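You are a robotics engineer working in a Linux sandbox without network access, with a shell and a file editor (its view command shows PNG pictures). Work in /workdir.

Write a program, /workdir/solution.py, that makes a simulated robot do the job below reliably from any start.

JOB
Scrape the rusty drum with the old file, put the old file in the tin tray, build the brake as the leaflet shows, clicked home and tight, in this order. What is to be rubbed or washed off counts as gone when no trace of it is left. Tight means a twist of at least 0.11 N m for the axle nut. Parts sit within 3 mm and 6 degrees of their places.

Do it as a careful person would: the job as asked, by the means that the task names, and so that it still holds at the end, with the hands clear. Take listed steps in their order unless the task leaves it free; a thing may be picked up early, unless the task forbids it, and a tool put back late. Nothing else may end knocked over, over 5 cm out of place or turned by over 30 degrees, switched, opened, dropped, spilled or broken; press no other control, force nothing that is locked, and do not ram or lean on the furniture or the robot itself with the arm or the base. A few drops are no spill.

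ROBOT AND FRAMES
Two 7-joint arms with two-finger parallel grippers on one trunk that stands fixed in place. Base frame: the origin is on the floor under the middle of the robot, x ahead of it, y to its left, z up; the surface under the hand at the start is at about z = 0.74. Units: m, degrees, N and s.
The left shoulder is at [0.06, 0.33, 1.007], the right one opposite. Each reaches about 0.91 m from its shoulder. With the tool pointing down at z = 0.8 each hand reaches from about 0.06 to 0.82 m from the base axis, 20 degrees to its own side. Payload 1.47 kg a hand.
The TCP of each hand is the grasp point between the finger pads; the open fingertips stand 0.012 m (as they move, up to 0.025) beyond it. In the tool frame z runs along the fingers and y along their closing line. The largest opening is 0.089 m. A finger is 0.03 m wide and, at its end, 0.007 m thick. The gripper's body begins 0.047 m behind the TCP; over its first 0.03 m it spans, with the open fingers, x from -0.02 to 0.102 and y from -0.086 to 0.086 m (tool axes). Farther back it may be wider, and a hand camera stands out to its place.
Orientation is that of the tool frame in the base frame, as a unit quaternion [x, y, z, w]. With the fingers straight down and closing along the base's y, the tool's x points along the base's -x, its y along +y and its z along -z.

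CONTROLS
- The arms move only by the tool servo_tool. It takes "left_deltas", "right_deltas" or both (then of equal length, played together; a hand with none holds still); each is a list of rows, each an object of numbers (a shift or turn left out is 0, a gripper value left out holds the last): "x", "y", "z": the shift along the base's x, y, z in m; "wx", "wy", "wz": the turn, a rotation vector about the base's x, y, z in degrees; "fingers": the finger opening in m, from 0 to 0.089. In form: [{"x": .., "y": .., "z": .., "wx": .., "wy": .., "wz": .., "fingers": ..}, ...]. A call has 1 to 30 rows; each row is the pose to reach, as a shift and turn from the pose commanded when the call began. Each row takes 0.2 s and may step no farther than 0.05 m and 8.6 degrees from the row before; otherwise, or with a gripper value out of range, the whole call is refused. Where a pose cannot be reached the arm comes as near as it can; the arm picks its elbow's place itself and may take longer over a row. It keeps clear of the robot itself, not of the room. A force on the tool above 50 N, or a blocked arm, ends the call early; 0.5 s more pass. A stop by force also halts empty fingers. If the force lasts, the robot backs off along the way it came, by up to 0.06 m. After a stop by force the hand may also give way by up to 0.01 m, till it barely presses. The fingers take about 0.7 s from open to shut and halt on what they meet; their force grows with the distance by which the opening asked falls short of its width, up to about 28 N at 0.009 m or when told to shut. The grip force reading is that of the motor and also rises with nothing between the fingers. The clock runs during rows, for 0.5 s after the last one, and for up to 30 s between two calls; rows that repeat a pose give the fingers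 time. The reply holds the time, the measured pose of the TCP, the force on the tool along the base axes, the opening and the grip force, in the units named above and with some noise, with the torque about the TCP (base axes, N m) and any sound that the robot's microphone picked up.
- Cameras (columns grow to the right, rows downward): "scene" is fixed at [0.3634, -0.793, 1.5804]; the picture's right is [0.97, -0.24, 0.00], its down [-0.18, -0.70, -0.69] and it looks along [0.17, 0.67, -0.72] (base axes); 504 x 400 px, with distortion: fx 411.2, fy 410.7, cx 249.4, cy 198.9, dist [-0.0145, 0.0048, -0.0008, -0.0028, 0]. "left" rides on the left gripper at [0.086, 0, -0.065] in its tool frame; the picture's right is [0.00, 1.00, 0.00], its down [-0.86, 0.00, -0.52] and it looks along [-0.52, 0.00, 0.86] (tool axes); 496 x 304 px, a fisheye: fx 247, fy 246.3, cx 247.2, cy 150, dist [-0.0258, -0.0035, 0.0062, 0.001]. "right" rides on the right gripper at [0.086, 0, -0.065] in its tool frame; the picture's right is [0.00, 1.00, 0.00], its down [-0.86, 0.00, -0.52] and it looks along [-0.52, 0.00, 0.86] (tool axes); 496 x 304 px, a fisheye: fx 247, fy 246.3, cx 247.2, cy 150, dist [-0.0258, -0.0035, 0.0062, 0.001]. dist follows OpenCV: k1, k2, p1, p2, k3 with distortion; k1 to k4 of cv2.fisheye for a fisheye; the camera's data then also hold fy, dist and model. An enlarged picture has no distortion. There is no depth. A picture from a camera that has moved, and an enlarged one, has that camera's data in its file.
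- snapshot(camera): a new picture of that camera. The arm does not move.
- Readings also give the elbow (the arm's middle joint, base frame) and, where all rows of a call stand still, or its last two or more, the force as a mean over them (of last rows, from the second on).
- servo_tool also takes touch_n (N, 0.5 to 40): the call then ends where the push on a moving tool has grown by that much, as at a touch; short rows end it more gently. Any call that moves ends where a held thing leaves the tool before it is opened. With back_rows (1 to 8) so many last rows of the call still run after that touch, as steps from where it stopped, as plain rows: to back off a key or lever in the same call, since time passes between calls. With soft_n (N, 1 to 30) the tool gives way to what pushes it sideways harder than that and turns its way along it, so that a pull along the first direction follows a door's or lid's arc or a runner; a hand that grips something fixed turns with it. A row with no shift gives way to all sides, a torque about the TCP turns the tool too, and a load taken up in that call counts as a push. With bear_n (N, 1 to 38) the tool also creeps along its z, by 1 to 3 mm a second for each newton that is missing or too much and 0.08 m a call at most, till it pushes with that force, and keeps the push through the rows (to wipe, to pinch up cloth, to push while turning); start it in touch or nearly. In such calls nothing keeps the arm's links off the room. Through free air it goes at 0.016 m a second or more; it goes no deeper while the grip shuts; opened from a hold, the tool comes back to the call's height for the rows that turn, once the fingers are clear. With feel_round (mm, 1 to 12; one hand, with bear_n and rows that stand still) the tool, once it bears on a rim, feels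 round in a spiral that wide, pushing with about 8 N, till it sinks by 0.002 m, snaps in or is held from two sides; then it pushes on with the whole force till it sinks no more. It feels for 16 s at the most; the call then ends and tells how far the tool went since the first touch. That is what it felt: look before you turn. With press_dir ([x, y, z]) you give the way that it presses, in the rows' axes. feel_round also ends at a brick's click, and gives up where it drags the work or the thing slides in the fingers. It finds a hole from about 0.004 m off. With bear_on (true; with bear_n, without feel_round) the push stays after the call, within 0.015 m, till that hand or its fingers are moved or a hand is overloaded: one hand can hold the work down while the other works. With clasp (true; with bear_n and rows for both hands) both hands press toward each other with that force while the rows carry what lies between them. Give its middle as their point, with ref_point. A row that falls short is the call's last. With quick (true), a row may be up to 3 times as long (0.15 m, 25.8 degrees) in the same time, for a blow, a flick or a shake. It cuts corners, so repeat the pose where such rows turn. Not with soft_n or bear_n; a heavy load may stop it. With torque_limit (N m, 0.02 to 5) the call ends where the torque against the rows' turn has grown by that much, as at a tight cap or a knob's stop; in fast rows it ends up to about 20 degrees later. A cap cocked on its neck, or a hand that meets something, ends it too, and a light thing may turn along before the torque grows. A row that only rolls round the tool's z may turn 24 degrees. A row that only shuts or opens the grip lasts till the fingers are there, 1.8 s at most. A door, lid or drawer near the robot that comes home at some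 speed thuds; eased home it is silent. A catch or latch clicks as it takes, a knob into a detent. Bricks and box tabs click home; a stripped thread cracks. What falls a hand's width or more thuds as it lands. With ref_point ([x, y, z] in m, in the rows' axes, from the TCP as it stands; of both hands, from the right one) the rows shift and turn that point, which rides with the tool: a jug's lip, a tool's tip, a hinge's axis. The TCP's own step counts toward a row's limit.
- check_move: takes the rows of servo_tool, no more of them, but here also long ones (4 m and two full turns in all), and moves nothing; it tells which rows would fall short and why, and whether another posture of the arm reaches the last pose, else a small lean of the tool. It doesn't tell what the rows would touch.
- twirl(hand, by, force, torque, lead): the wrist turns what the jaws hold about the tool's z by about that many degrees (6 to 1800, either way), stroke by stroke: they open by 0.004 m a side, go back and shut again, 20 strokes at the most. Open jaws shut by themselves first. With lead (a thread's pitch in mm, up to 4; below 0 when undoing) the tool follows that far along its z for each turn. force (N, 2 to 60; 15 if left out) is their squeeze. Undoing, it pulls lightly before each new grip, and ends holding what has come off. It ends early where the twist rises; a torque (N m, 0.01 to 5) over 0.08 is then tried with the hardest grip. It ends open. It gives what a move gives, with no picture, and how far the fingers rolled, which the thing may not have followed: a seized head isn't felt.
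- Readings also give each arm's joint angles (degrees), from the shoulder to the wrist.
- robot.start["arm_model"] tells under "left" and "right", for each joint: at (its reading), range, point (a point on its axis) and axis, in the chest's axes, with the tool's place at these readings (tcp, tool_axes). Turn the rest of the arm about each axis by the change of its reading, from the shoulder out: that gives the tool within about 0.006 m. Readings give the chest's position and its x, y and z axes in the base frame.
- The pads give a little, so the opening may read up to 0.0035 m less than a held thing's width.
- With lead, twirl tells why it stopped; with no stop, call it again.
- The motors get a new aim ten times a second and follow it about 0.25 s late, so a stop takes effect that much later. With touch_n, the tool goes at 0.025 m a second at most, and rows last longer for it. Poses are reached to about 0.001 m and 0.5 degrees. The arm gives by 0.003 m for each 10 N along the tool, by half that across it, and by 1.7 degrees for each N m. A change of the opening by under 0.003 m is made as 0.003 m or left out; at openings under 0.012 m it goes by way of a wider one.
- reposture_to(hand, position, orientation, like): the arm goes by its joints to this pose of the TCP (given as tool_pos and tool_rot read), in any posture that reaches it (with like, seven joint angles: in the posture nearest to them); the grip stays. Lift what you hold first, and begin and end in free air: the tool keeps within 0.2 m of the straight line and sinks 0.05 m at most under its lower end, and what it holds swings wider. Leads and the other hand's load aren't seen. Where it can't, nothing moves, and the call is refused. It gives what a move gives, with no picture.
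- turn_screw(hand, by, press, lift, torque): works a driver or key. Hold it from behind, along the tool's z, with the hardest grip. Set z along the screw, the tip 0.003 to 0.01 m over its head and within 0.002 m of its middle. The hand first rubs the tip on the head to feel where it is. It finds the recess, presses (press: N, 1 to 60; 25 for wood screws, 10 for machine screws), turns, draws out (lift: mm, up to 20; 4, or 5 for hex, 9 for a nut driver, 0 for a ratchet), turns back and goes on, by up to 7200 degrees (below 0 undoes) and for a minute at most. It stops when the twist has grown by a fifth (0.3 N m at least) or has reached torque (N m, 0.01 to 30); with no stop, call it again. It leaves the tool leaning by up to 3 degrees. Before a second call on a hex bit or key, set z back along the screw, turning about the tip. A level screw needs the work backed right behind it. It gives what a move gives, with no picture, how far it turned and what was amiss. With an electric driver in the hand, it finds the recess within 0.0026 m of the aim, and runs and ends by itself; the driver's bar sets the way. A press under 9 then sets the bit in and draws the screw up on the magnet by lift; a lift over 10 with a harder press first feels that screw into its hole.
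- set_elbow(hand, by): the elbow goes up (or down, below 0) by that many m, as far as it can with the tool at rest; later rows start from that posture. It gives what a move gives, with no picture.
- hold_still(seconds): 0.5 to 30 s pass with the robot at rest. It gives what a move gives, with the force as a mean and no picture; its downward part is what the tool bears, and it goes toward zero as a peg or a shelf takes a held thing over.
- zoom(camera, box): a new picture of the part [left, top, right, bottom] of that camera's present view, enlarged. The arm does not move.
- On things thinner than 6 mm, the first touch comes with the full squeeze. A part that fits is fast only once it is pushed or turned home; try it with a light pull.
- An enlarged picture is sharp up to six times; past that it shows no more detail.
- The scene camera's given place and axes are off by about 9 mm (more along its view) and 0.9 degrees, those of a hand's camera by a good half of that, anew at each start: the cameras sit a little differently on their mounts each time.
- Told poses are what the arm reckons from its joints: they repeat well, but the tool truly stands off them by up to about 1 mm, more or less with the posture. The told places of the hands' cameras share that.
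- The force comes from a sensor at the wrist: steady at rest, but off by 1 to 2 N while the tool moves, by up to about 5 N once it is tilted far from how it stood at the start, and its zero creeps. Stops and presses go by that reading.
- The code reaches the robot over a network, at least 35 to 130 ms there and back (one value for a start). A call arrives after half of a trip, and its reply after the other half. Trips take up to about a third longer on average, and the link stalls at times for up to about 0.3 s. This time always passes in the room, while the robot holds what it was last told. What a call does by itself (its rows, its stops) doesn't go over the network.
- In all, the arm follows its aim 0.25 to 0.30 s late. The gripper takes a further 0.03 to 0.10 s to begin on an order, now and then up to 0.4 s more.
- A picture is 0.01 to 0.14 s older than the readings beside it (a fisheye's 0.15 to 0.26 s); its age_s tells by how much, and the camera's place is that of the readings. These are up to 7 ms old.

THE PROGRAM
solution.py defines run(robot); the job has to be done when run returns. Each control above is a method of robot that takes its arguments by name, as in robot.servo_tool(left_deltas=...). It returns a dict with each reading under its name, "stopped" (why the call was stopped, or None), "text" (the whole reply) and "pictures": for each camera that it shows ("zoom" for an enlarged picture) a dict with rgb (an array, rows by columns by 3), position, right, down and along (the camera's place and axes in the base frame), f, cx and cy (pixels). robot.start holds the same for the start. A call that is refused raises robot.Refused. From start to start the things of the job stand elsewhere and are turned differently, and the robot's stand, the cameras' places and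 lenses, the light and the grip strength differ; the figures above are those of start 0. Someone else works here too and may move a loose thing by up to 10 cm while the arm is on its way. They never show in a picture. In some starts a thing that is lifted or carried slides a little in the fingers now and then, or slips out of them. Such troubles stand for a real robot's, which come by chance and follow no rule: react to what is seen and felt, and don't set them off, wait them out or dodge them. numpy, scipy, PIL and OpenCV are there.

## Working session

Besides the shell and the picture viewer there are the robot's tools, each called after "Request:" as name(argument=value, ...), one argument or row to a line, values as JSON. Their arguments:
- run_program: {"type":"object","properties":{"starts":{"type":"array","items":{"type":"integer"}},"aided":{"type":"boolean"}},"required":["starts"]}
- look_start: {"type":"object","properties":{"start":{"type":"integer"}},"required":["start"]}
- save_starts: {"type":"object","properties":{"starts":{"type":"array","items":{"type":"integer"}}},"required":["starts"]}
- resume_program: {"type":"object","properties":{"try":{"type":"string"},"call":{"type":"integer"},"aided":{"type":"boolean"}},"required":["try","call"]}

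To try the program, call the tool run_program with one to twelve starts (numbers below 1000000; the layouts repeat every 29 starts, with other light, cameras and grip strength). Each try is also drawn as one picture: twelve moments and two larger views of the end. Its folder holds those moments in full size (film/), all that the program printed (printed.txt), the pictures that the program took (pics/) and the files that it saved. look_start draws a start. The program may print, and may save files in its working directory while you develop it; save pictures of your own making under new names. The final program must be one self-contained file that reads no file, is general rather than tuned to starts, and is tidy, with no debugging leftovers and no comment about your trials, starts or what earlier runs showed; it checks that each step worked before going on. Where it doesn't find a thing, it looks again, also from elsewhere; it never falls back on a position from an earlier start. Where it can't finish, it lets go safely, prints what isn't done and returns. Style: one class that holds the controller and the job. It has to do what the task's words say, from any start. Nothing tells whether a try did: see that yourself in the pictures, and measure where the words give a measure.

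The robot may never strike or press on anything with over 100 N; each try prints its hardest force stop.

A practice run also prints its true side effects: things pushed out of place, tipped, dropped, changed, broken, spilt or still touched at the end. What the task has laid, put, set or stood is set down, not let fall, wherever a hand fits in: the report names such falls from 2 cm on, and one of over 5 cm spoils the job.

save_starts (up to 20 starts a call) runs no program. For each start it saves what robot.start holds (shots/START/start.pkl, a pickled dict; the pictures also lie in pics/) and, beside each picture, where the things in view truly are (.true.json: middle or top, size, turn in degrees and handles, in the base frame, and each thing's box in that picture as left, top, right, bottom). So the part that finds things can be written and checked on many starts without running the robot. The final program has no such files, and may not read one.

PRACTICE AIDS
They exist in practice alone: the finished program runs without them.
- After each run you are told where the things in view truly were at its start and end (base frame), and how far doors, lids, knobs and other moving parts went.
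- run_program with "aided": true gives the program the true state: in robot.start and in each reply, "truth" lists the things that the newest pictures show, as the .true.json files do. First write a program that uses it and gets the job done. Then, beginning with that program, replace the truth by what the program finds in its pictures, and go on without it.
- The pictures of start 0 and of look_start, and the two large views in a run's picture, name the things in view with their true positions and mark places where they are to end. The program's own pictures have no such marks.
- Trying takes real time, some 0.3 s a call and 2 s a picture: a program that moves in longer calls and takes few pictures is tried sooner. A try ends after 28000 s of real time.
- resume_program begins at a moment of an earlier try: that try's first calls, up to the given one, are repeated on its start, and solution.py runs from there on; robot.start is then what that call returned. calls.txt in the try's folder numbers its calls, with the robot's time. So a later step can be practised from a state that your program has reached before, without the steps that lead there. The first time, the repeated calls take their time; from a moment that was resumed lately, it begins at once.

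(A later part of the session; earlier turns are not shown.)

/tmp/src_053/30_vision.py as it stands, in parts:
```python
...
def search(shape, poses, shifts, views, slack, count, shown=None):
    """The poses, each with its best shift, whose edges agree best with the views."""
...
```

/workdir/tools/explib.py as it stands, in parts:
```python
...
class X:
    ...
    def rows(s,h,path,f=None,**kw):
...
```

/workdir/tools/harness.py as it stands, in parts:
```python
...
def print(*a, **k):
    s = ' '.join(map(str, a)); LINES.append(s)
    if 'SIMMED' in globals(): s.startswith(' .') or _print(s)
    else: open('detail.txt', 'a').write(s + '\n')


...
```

```bash
cd /workdir && cat > tools/rustfinal.py <<'E'
import sys,glob,re,cv2,numpy as np
run=sys.argv[1]; size=int(sys.argv[2]); rows=[]
for s in sys.argv[3:]:
    L=[l.split() for l in open(f'runs/{run}_start{s}/calls.txt')]
    t=[float(l[1]) for l in L]; names=[l[3] for l in L]
    # long servo calls in a row = scraping
    scr=[i for i in range(1,len(L)) if names[i]=='servo_tool' and names[i-1]=='servo_tool' and t[i]-t[i-1]>5.5 and t[i]<1000]
    groups=[]
    last=max(i for i in scr if sum(1 for j in scr if i-8<=j<=i)>=3)
    zs=[i for i in range(len(L)) if names[i]=='zoom']
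    ps=sorted(glob.glob(f'runs/{run}_start{s}/pics/*_zoom.png'),key=lambda p:int(re.search(r'(\d+)_zoom',p)[1]))
    pick=[k for k,i in enumerate(zs) if i>last][:3]
    print(s,last,t[last],[zs[k]+1 for k in pick],len(zs),len(ps))
    ims=[]
    for k in pick:
        im=cv2.resize(cv2.imread(ps[k]),(size,size),interpolation=cv2.INTER_AREA); cv2.putText(im,s,(4,18),0,0.6,(0,255,255),2); ims.append(im)
    rows.append(np.hstack(ims))
cv2.imwrite('view/a.png',np.vstack(rows))
E
python3 tools/rustfinal.py 054 420 20 21 22 23; cp view/a.png view/r1.png; python3 tools/rustfinal.py 054 420 24 25 26 27; cp view/a.png view/r2.png; cat src/70_brake.py
```

```text
20 361 817.4 [371, 374, 377] 159 159
21 398 880.2 [408, 411, 414] 229 229
22 471 977.4 [481, 484, 487] 235 235
23 383 890.7 [393, 396, 399] 203 203
24 380 814.7 [390, 393, 396] 236 236
25 383 862.2 [393, 396, 399] 208 208
26 454 999.7 [466, 469, 472] 202 202
27 382 847.5 [392, 395, 398] 217 217
    # ------------------------------------------------------------ building the brake

    def ease(self, hand, tool, free, enough):
        """Works a round part down to this tool pose by twisting it to and fro, for as long as it sinks."""
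        last = np.inf
        while enough < (short := (self.tool(hand) - tool)[2, 3]) < last - 1:
            start, last = placed(tool, self.tool(hand)[:3, 3]), short
            twists = [turn(a * Z, apply(start, self.load[hand]["held"][:3, 3])) @ start for a in (4, -4) * 6 + (0,)]
            self.follow({hand: between(self.aim[hand], start) + twists}, bear_n=7, press_dir=[0, 0, -1])
            self.unload(hand, free)

    def approach(self, hand, goal, height):
        """Lowers the load toward its place till it touches; gives the tool's pose at the place and the force in free air."""
        thing = self.load[hand]
        off = (self.tool(hand) @ thing["held"] - goal)[:3, 3]
        if norm(off[:2]) > 3 or off[2] > height - 5:
            self.travel(hand, lifted(goal @ inv(thing["held"]), height + 8))
            self.check_load(hand)
            self.align(hand, lifted(goal @ inv(thing["held"]), height))
        self.rest()
        tool, free = goal @ inv(thing["held"]), self.force(hand)
        self.move(hand, lifted(tool, -3), touch_n=3)
        return tool, free

    def seat(self, hand, goal, height):
        """Brings the load down onto its place from this height, presses it and lets go; tells whether it went in."""
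        thing, clicks = self.load[hand], self.clicks
        (tool, free), enough = self.approach(hand, goal, height), 3 if thing["kind"] in SNAPS else 1.8

        def short():
            return (self.tool(hand) - tool)[2, 3]

        for radius in (0, 2, 3.5):
            if radius and short() > enough:
                self.press(hand, 10, 0.4, short() > 8, feel_round=radius)
            if thing["kind"] in ROUND:
                self.ease(hand, tool, free, enough)
            if not radius:
                self.press(hand, 6, upright=short() > 8)
        seated = -4 < short() < enough and norm((self.tool(hand) - tool)[:2, 3]) < 6
        if seated and thing["kind"] in SNAPS:
            self.press(hand, 14)
        pressed = self.clicks
        self.unload(hand, free)
        if not seated and not self.move(hand, lifted(self.tool(hand), height + 10 - short()), 15, touch_n=10):
            return False
        self.let_go(hand)
        self.rise(hand, max(height, 30) + 10)
        if not seated:
            raise Surprise("the " + thing["kind"] + " is stuck on its way")
        thing.update(pose=goal, doubtful=False, snapped=thing["kind"] in SNAPS and clicks + 1 == pressed == self.clicks)
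        return True

    def put_finger(self, thing, point):
        """Sets shut fingertips on a point of a thing; gives the hand and the force that it felt in free air."""
        points, options = self.obstacles(thing), []
        for hand, arm in self.arm.items():
            outward, angles = heading(point - arm["shoulder"]), grid(np.arange(-21, 22, 7), np.arange(-150, 151, 15))
            tools = np.array([placed(turn(tilt * compass(outward - 90)) @ downward(outward + yaw), point)
                              @ shift(0, 0, -fingertip(0)) for tilt, yaw in angles])
            paths, costs = np.stack([lifted(tools, 30), tools], 1), np.abs(angles[:, 0]) / 4 + 10 * np.abs(tools[:, 2, 0])
            options += [(cost, hand, tools[i]) for cost, i in islice(self.easiest(hand, paths, costs, hand_boxes(0), points), 1)]
        if not options:
            raise Trouble("the " + thing["kind"] + " cannot be reached")
        _, hand, tool = min(options, key=lambda option: option[0])
        self.park(OTHER[hand])
        self.fingers(hand, 0)
        self.travel(hand, lifted(tool, 10))
        self.align(hand, lifted(tool, 10))
        free = self.force(hand)
        self.move(hand, lifted(tool, -3), touch_n=3)
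        return hand, free

    def poke(self, thing, goal):
        """Pushes on a part with the fingertips, harder and harder; tells whether that made it snap."""
        top = apply(goal, self.shapes[thing["kind"]]["skin"])[:, 2].max()
        hand, free = self.put_finger(thing, np.r_[goal[:2, 3], top + 1.4])
        clicks = self.clicks
        for force in (8, 20, 30):
            if self.clicks == clicks:
                self.press(hand, force)
        if self.clicks == clicks:
            self.follow({hand: [shift(depth * self.sink(hand)) @ self.aim[hand] for depth in range(1, 7)]}, touch_n=10)
            self.rest()
        pressed = self.clicks
        self.unload(hand, free)
        self.rise(hand, 20)
        return clicks + 1 == pressed == self.clicks

    def retake(self, thing):
        """Shuts a hand on a part where it sits in the brake, without pushing it; gives the hand and the force in free air."""
        kind, points = thing["kind"], self.obstacles(thing)
        hand, _, grip, tools = min(((hand, *self.cheapest(kind, self.fittings(hand, kind, thing["pose"], points)))
                                    for hand in self.arm), key=lambda option: option[1])
        if grip is None:
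            raise Trouble("the " + kind + " cannot be taken where it sits")
        free = self.take(hand, thing, grip, tools[0], 5)
        self.check_hold(hand)
        self.unload(hand, free)
        return hand, free

    def tug(self, thing):
        """Pulls lightly at a part; gives the hand that it came away with, or None if it is fast."""
        hand, free = self.retake(thing)
        clicks = self.clicks
        for _ in range(10):
            self.follow({hand: [shift(-0.5 * self.sink(hand)) @ self.aim[hand]] * 3})
            if (free - self.force(hand))[2] > 3.5 and self.clicks == clicks:
                self.unload(hand, free)
                self.let_go(hand)
                self.rise(hand, 40)
                return None
        return hand

    def turn_over(self, hand, goal):
        """Sets the tugged retainer back and fetches it the other way up; gives the hand and its pose at the goal."""
        thing = self.load[hand]
        self.move(hand, shift(5 * self.sink(hand)) @ self.tool(hand), touch_n=3)
        self.let_go(hand)
        self.rise(hand, 40)
        thing.update(pose=lifted(goal, -1) @ turn(180 * X), doubtful=True)
        return self.fetch("retainer", goal)

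    def sits(self, thing, goal):
        """Whether a part, as last seen, lies at this goal."""
        middle, spins = self.shapes[thing["kind"]]["middle"], self.grasps(thing["kind"])["spins"]
        return norm(self.ball(thing)[0] - apply(goal, middle)) < 3.5 \
            and min(norm(twist(goal @ spin, thing["pose"])) for spin in spins) < 13

    def inspect(self, hand, thing):
        """Looks how a part lies that this hand has just let go."""
        pose, borne = self.glance(hand, thing, (1, 1, 1, 1, 1, 1))
        if borne is None or borne > 0.45:
            thing["pose"] = pose
        else:
            self.find_again(thing, 15, 0.55)

    def put_in(self, hand, goal, height):
        """Seats the hand's load and looks how it lies there, unless it was heard to snap."""
        thing = self.load[hand]
        if not any(self.seat(hand, goal, height) for _ in range(2)):
            raise Surprise("the " + thing["kind"] + " does not go in")
        if not thing["snapped"]:
            self.inspect(hand, thing)
        return thing

    def mount_part(self, kind, place, height):
        """Brings a part to its place, unless one has dropped into it, and makes sure that it is home."""
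        goal = self.plate @ place
        self.perches = [(kind, lifted(goal, above)) for above in range(0, height + 1, 22)]
        ready = [thing for thing in self.all(kind) if not thing.get("fixed") and not thing.get("doubtful") and self.sits(thing, goal)]
        thing = ready[0] if ready else self.put_in(*self.fetch(kind, goal), height)
        for _ in range(4):
            if not self.sits(thing, goal):
                break
            if kind not in SNAPS or thing.get("snapped") or self.poke(thing, goal) or not (hand := self.tug(thing)):
                thing.update(pose=goal, fixed=True)
                return
            if kind == "retainer":
                thing = self.put_in(*self.turn_over(hand, goal), height)
            else:
                self.lift(hand)
                self.put_in(hand, min(goal @ self.grasps(kind)["spins"], key=lambda pose: norm(twist(pose, thing["pose"]))), height)
        thing["doubtful"] = True
        self.find_again(thing, 15, 0.55)
        raise Surprise("the " + kind + " is not home")

    def mount_nut(self, place, height):
        """Sets the nut on the thread, unless it is on it already, and turns it till it is tight."""
        (nut,), goal = self.all("nut"), self.plate @ place
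        self.perches = [("nut", lifted(goal, above)) for above in (0, 14)]
        off = (nut["pose"] - goal)[:3, 3]
        if norm(off[:2]) < 2.5 and -4 < off[2] < 20 and angle(nut["pose"][:3, 2], Z) < 12:
            nut["pose"] = frame(Z, nut["pose"][:3, 0], nut["pose"][:3, 3])
            hand, _ = self.retake(nut)
        else:
            hand, spun = self.fetch("nut", goal)
            self.approach(hand, spun, height)
        self.press(hand, 5)
        self.load[hand], nut["pose"] = None, goal
        level, lowest, tight = self.tool(hand)[2, 3] - 2, goal[2, 3] - 3 + fingertip(19), False
        for _ in range(10):
            stopped = self.call("twirl", hand=hand, by=600, force=15, torque=TIGHT, lead=THREAD) or ""
            self.aim[hand], level = self.tool(hand), min(level, self.tool(hand)[2, 3]) - 4 * (self.width(hand) < 25)
            tight = "torque" in stopped and self.width(hand) > 25
            self.fingers(hand, 31)
            if tight or self.tool(hand)[2, 3] < lowest - 2:
                break
            self.align(hand, frame(-Z, self.aim[hand][:3, 0], np.r_[goal[:2, 3], max(level, lowest)]))
        self.rise(hand, 40)
        self.inspect(hand, nut)
        if not tight or norm((nut["pose"] - goal)[:3, 3]) > 3.5:
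            raise Surprise("the nut is not tight in its place")
        nut.update(pose=goal, fixed=True)

    def recover(self):
        """Empties the hands after a surprise, but for the file, and looks at everything anew."""
        self.rest(1)
        for hand, thing in self.load.items():
            self.aim[hand] = self.tool(hand)
            if thing is not None and not self.holds(hand):
                self.load[hand] = None
                self.forget(thing)
            if self.load[hand] is None:
                self.fingers(hand, opened(self.width(hand)))
            if self.above(self.aim[hand], self.bulk(hand)) < 120:
                self.rise(hand, 50)
        for hand, thing in self.load.items():
            if thing is not None and (hand, thing["kind"]) != ("right", "file"):
                self.park(OTHER[hand])
                self.put_aside(hand)
        self.survey()

    def attempt(self, step, *arguments):
        """Does a step; when it goes wrong, looks at everything anew and tries again."""
        self.blocked = []
        for tries in range(9):
            try:
                if tries:
                    self.recover()
                return step(*arguments)
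            except self.troubles as trouble:
                print("Looking again:", trouble)
        raise Trouble("it went wrong too often")

    def do_job(self):
        """Does the steps in their order; where one cannot be done, lets go and tells what is left."""
        steps = [("finding the things", self.survey), ("scraping the drum", self.scrape_drum),
                 ("putting the file in the tray", self.stow_file), ("turning the drum over", self.turn_drum)]
        special = dict(drum=self.mount_drum, nut=self.mount_nut)
        steps += [("fitting the " + kind, special.get(kind, partial(self.mount_part, kind)), *more) for kind, *more in STEPS]
        try:
            self.find_plate()
            while steps:
                self.attempt(*steps[0][1:])
                steps.pop(0)
            print("Done.")
        except self.troubles as trouble:
            print("Stopped, because", trouble)
            print("Not done:", ", ".join(step[0] for step in steps))
        self.wind_up()

    def wind_up(self):
        """Sets down whatever the hands still hold, and takes them out of the way."""
        with suppress(*self.troubles):
            if any(file is self.load["right"] for file in self.all("file")):
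                self.stow_file()
        for hand in sorted(self.arm, key=lambda hand: self.load[hand] is None):
            with suppress(*self.troubles):
                if self.load[hand] is not None:
                    self.put_aside(hand)
            with suppress(*self.troubles):
                self.park(hand)
```

View /workdir/view/r1.png

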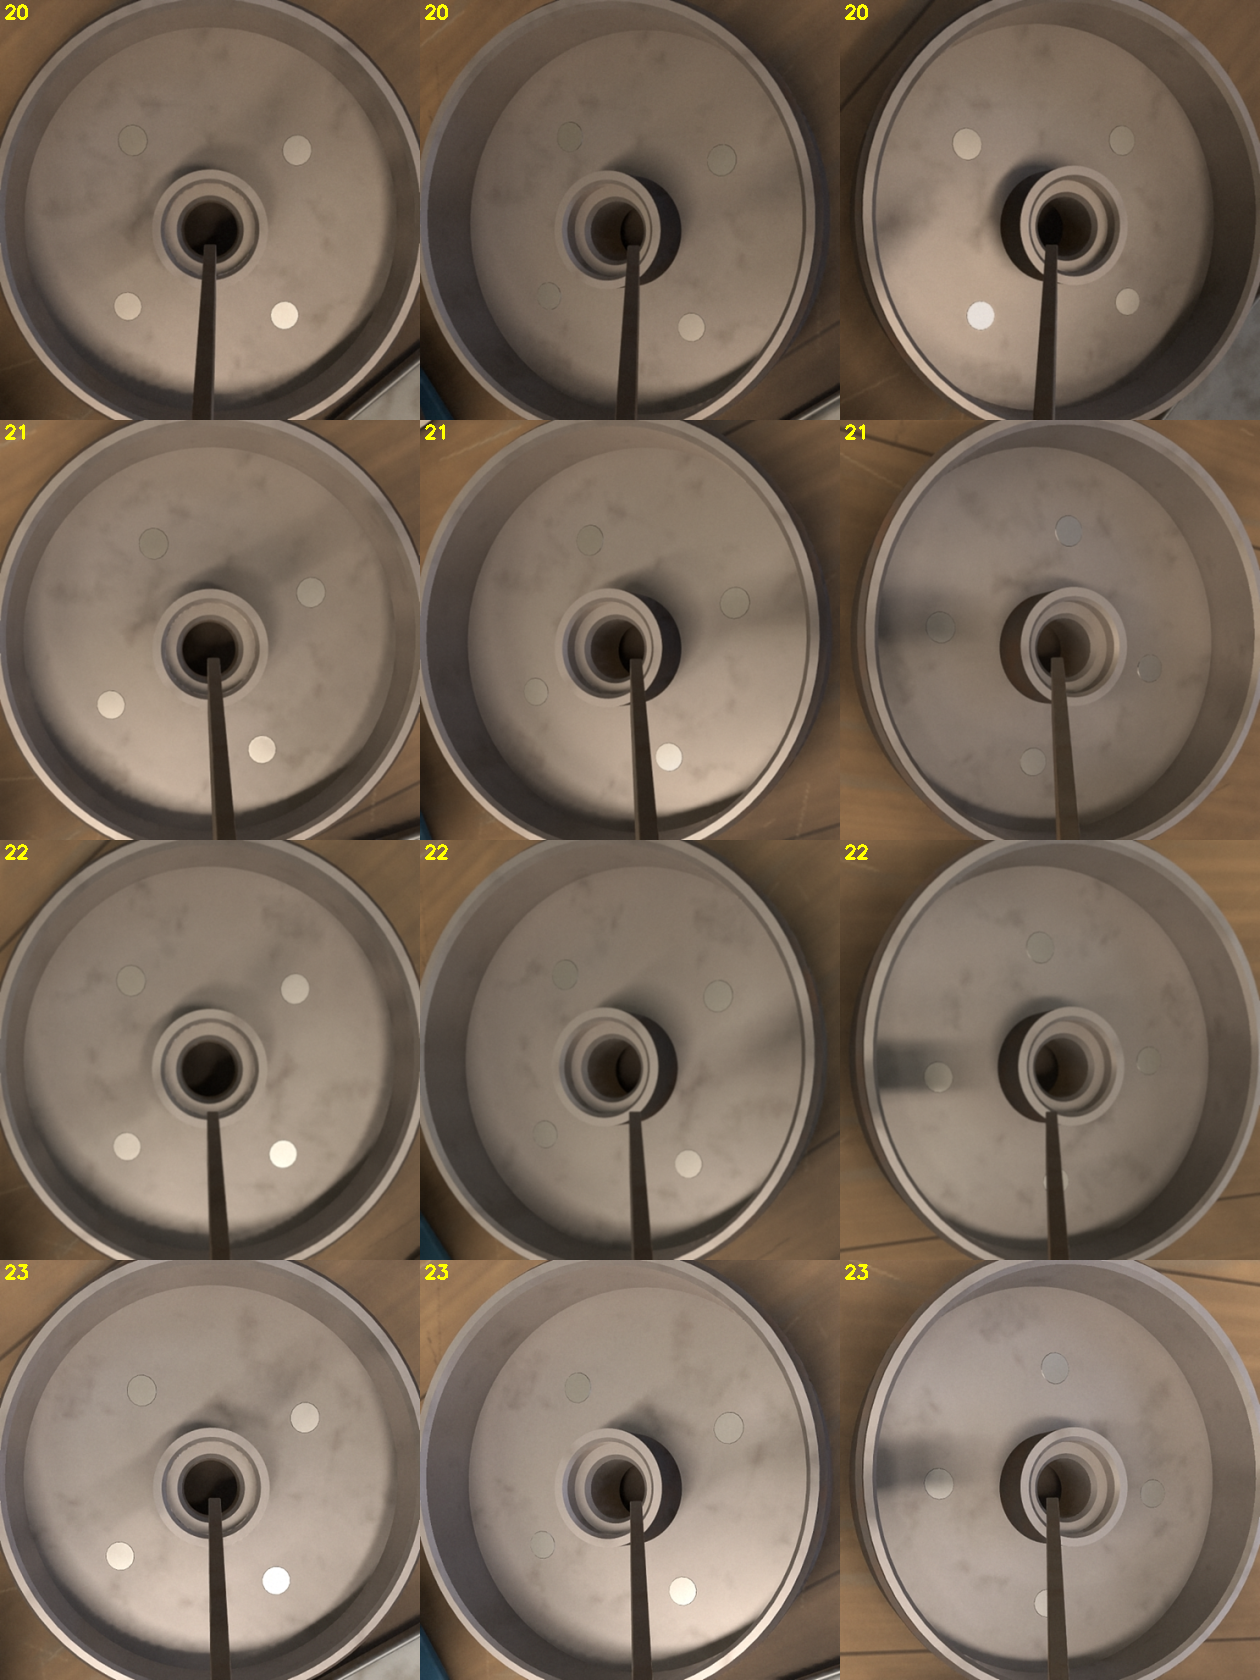

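View /workdir/view/r2.png

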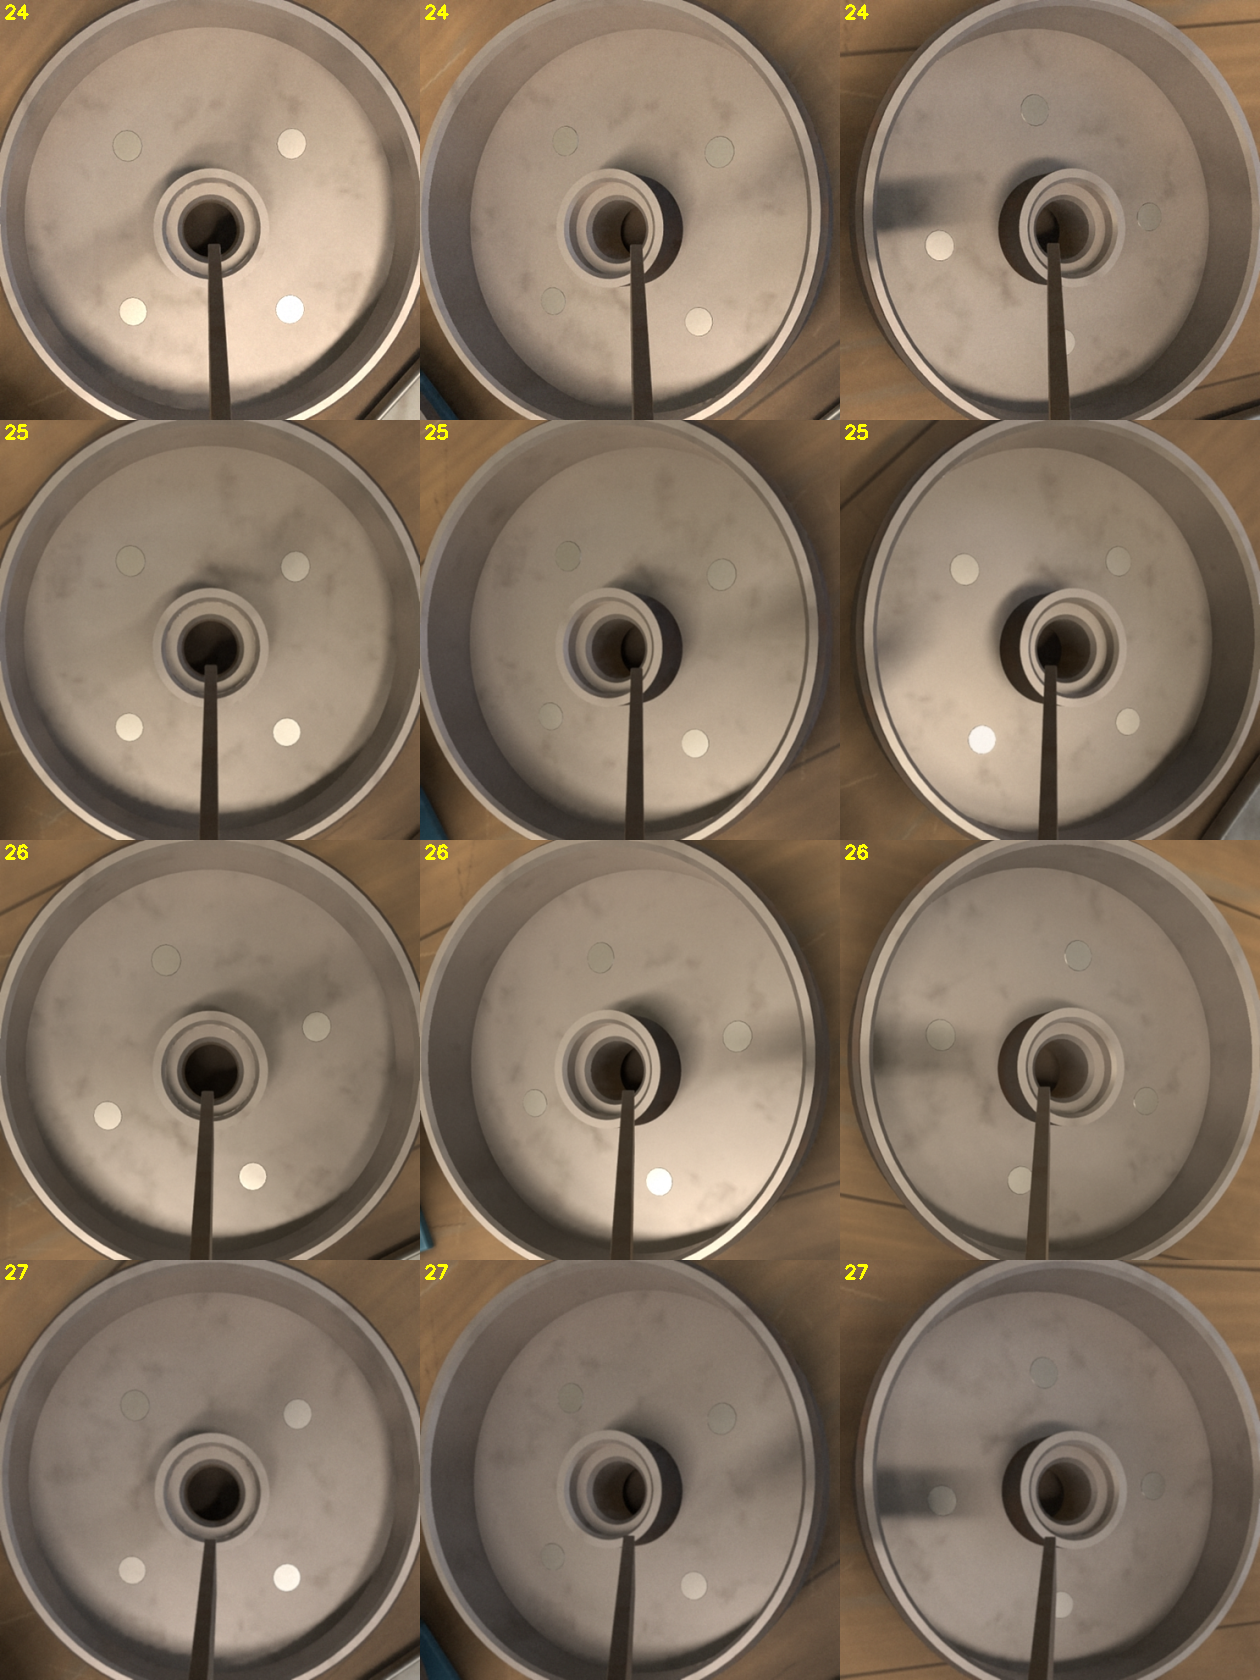

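```bash
cd /workdir && grep -n -i "stop\|force" runs/054_start21/calls.txt | head; awk '{print $4}' runs/054_start21/calls.txt | sort | uniq -c; grep -n twirl runs/054_start2*/calls.txt; tail -150 runs/054_start21/calls.txt | awk '{printf "%s:%s:%s ", $1,$2,substr($4,1,5)}'; ls runs/054_start21/film
```

```text
    247 hold_still
    224 reposture_to
    838 servo_tool
      4 twirl
    229 zoom
runs/054_start20/calls.txt:1109:1109 2033.8 s twirl
runs/054_start20/calls.txt:1114:1114 2076.1 s twirl
runs/054_start20/calls.txt:1119:1119 2125.7 s twirl
runs/054_start20/calls.txt:1124:1124 2163.4 s twirl
runs/054_start21/calls.txt:1337:1337 2329.1 s twirl
runs/054_start21/calls.txt:1342:1342 2371.3 s twirl
runs/054_start21/calls.txt:1346:1346 2412.2 s twirl
runs/054_start21/calls.txt:1351:1351 2450.0 s twirl
runs/054_start22/calls.txt:1468:1468 2536.3 s twirl
runs/054_start22/calls.txt:1473:1473 2578.3 s twirl
runs/054_start22/calls.txt:1478:1478 2628.0 s twirl
runs/054_start22/calls.txt:1483:1483 2666.1 s twirl
runs/054_start23/calls.txt:1291:1291 2355.2 s twirl
runs/054_start23/calls.txt:1294:1294 2395.3 s twirl
runs/054_start23/calls.txt:1297:1297 2443.1 s twirl
runs/054_start23/calls.txt:1300:1300 2479.1 s twirl
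runs/054_start24/calls.txt:1446:1446 2483.8 s twirl
runs/054_start24/calls.txt:1451:1451 2525.5 s twirl
runs/054_start24/calls.txt:1456:1456 2574.4 s twirl
runs/054_start24/calls.txt:1459:1459 2610.4 s twirl
runs/054_start25/calls.txt:1304:1304 2297.4 s twirl
runs/054_start25/calls.txt:1309:1309 2340.2 s twirl
runs/054_start25/calls.txt:1314:1314 2390.7 s twirl
runs/054_start25/calls.txt:1319:1319 2428.2 s twirl
runs/054_start26/calls.txt:1271:1271 2292.3 s twirl
runs/054_start26/calls.txt:1276:1276 2335.1 s twirl
runs/054_start26/calls.txt:1281:1281 2377.8 s twirl
runs/054_start26/calls.txt:1286:1286 2415.4 s twirl
runs/054_start27/calls.txt:1353:1353 2304.2 s twirl
runs/054_start27/calls.txt:1358:1358 2346.3 s twirl
runs/054_start27/calls.txt:1363:1363 2397.2 s twirl
runs/054_start27/calls.txt:1368:1368 2436.1 s twirl
1393:2526.3:servo 1394:2527.5:servo 1395:2528.8:servo 1396:2546.0:servo 1397:2549.4:servo 1398:2550.6:servo 1399:2551.8:servo 1400:2553.0:servo 1401:2554.3:servo 1402:2555.5:servo 1403:2556.7:servo 1404:2558.5:servo 1405:2559.5:servo 1406:2560.5:servo 1407:2561.6:servo 1408:2562.7:hold_ 1409:2562.8:zoom 1410:2564.0:hold_ 1411:2564.1:zoom 1412:2565.3:hold_ 1413:2565.3:zoom 1414:2566.5:servo 1415:2567.6:hold_ 1416:2569.2:servo 1417:2572.6:servo 1418:2573.8:servo 1419:2575.2:servo 1420:2576.4:servo 1421:2578.7:servo 1422:2595.5:servo 1423:2598.9:servo 1424:2600.1:servo 1425:2601.3:servo 1426:2602.5:servo 1427:2611.4:servo 1428:2615.0:servo 1429:2616.2:servo 1430:2617.4:servo 1431:2618.7:servo 1432:2619.9:servo 1433:2621.7:servo 1434:2623.2:hold_ 1435:2625.0:servo 1436:2626.3:servo 1437:2628.4:repos 1438:2630.4:servo 1439:2631.5:hold_ 1440:2631.6:zoom 1441:2632.7:hold_ 1442:2632.8:zoom 1443:2633.9:hold_ 1444:2634.0:zoom 1445:2635.2:servo 1446:2636.0:servo 1447:2637.8:servo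 1448:2639.1:servo 1449:2640.3:servo 1450:2641.6:repos 1451:2642.7:servo 1452:2643.8:hold_ 1453:2643.8:zoom 1454:2645.8:repos 1455:2646.9:hold_ 1456:2647.0:zoom 1457:2650.8:servo 1458:2653.0:repos 1459:2654.1:hold_ 1460:2654.1:zoom 1461:2656.2:repos 1462:2657.4:hold_ 1463:2657.5:zoom 1464:2659.4:repos 1465:2660.5:hold_ 1466:2660.6:zoom 1467:2662.1:repos 1468:2663.2:hold_ 1469:2663.3:zoom 1470:2666.0:repos 1471:2667.1:hold_ 1472:2667.2:zoom 1473:2668.5:repos 1474:2669.6:hold_ 1475:2669.7:zoom 1476:2671.9:repos 1477:2673.0:hold_ 1478:2673.2:zoom 1479:2674.5:repos 1480:2675.6:hold_ 1481:2675.7:zoom 1482:2678.4:repos 1483:2679.6:servo 1484:2681.8:repos 1485:2682.9:hold_ 1486:2683.1:zoom 1487:2684.6:repos 1488:2685.7:hold_ 1489:2685.8:zoom 1490:2687.7:repos 1491:2688.8:hold_ 1492:2688.9:zoom 1493:2691.1:repos 1494:2692.2:hold_ 1495:2692.3:zoom 1496:2698.8:repos 1497:2700.6:servo 1498:2703.3:repos 1499:2705.6:servo 1500:2706.6:hold_ 1501:2706.7:zoom 1502:2707.8:servo 1503:2708.8:servo 1504:2709.8:servo 1505:2712.2:servo 1506:2713.8:servo 1507:2715.6:servo 1508:2717.4:servo 1509:2718.7:repos 1510:2719.7:servo 1511:2720.8:hold_ 1512:2720.9:zoom 1513:2722.0:servo 1514:2723.0:servo 1515:2724.0:servo 1516:2725.1:hold_ 1517:2727.5:servo 1518:2729.7:servo 1519:2731.9:servo 1520:2733.1:servo 1521:2734.3:servo 1522:2735.6:servo 1523:2736.7:servo 1524:2737.9:servo 1525:2739.0:hold_ 1526:2739.1:zoom 1527:2740.4:servo 1528:2741.4:servo 1529:2742.5:servo 1530:2743.6:servo 1531:2744.6:servo 1532:2745.6:servo 1533:2746.6:servo 1534:2748.0:servo 1535:2750.2:servo 1536:2752.4:servo 1537:2753.7:servo 1538:2754.9:servo 1539:2756.1:servo 1540:2757.1:servo 1541:2758.1:servo 1542:2760.1:repos 00_0s.png
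01_59s.png
02_149s.png
03_242s.png
04_379s.png
05_597s.png
06_920s.png
07_1133s.png
08_1394s.png
09_1714s.png
10_2226s.png
11_2760s.png
```

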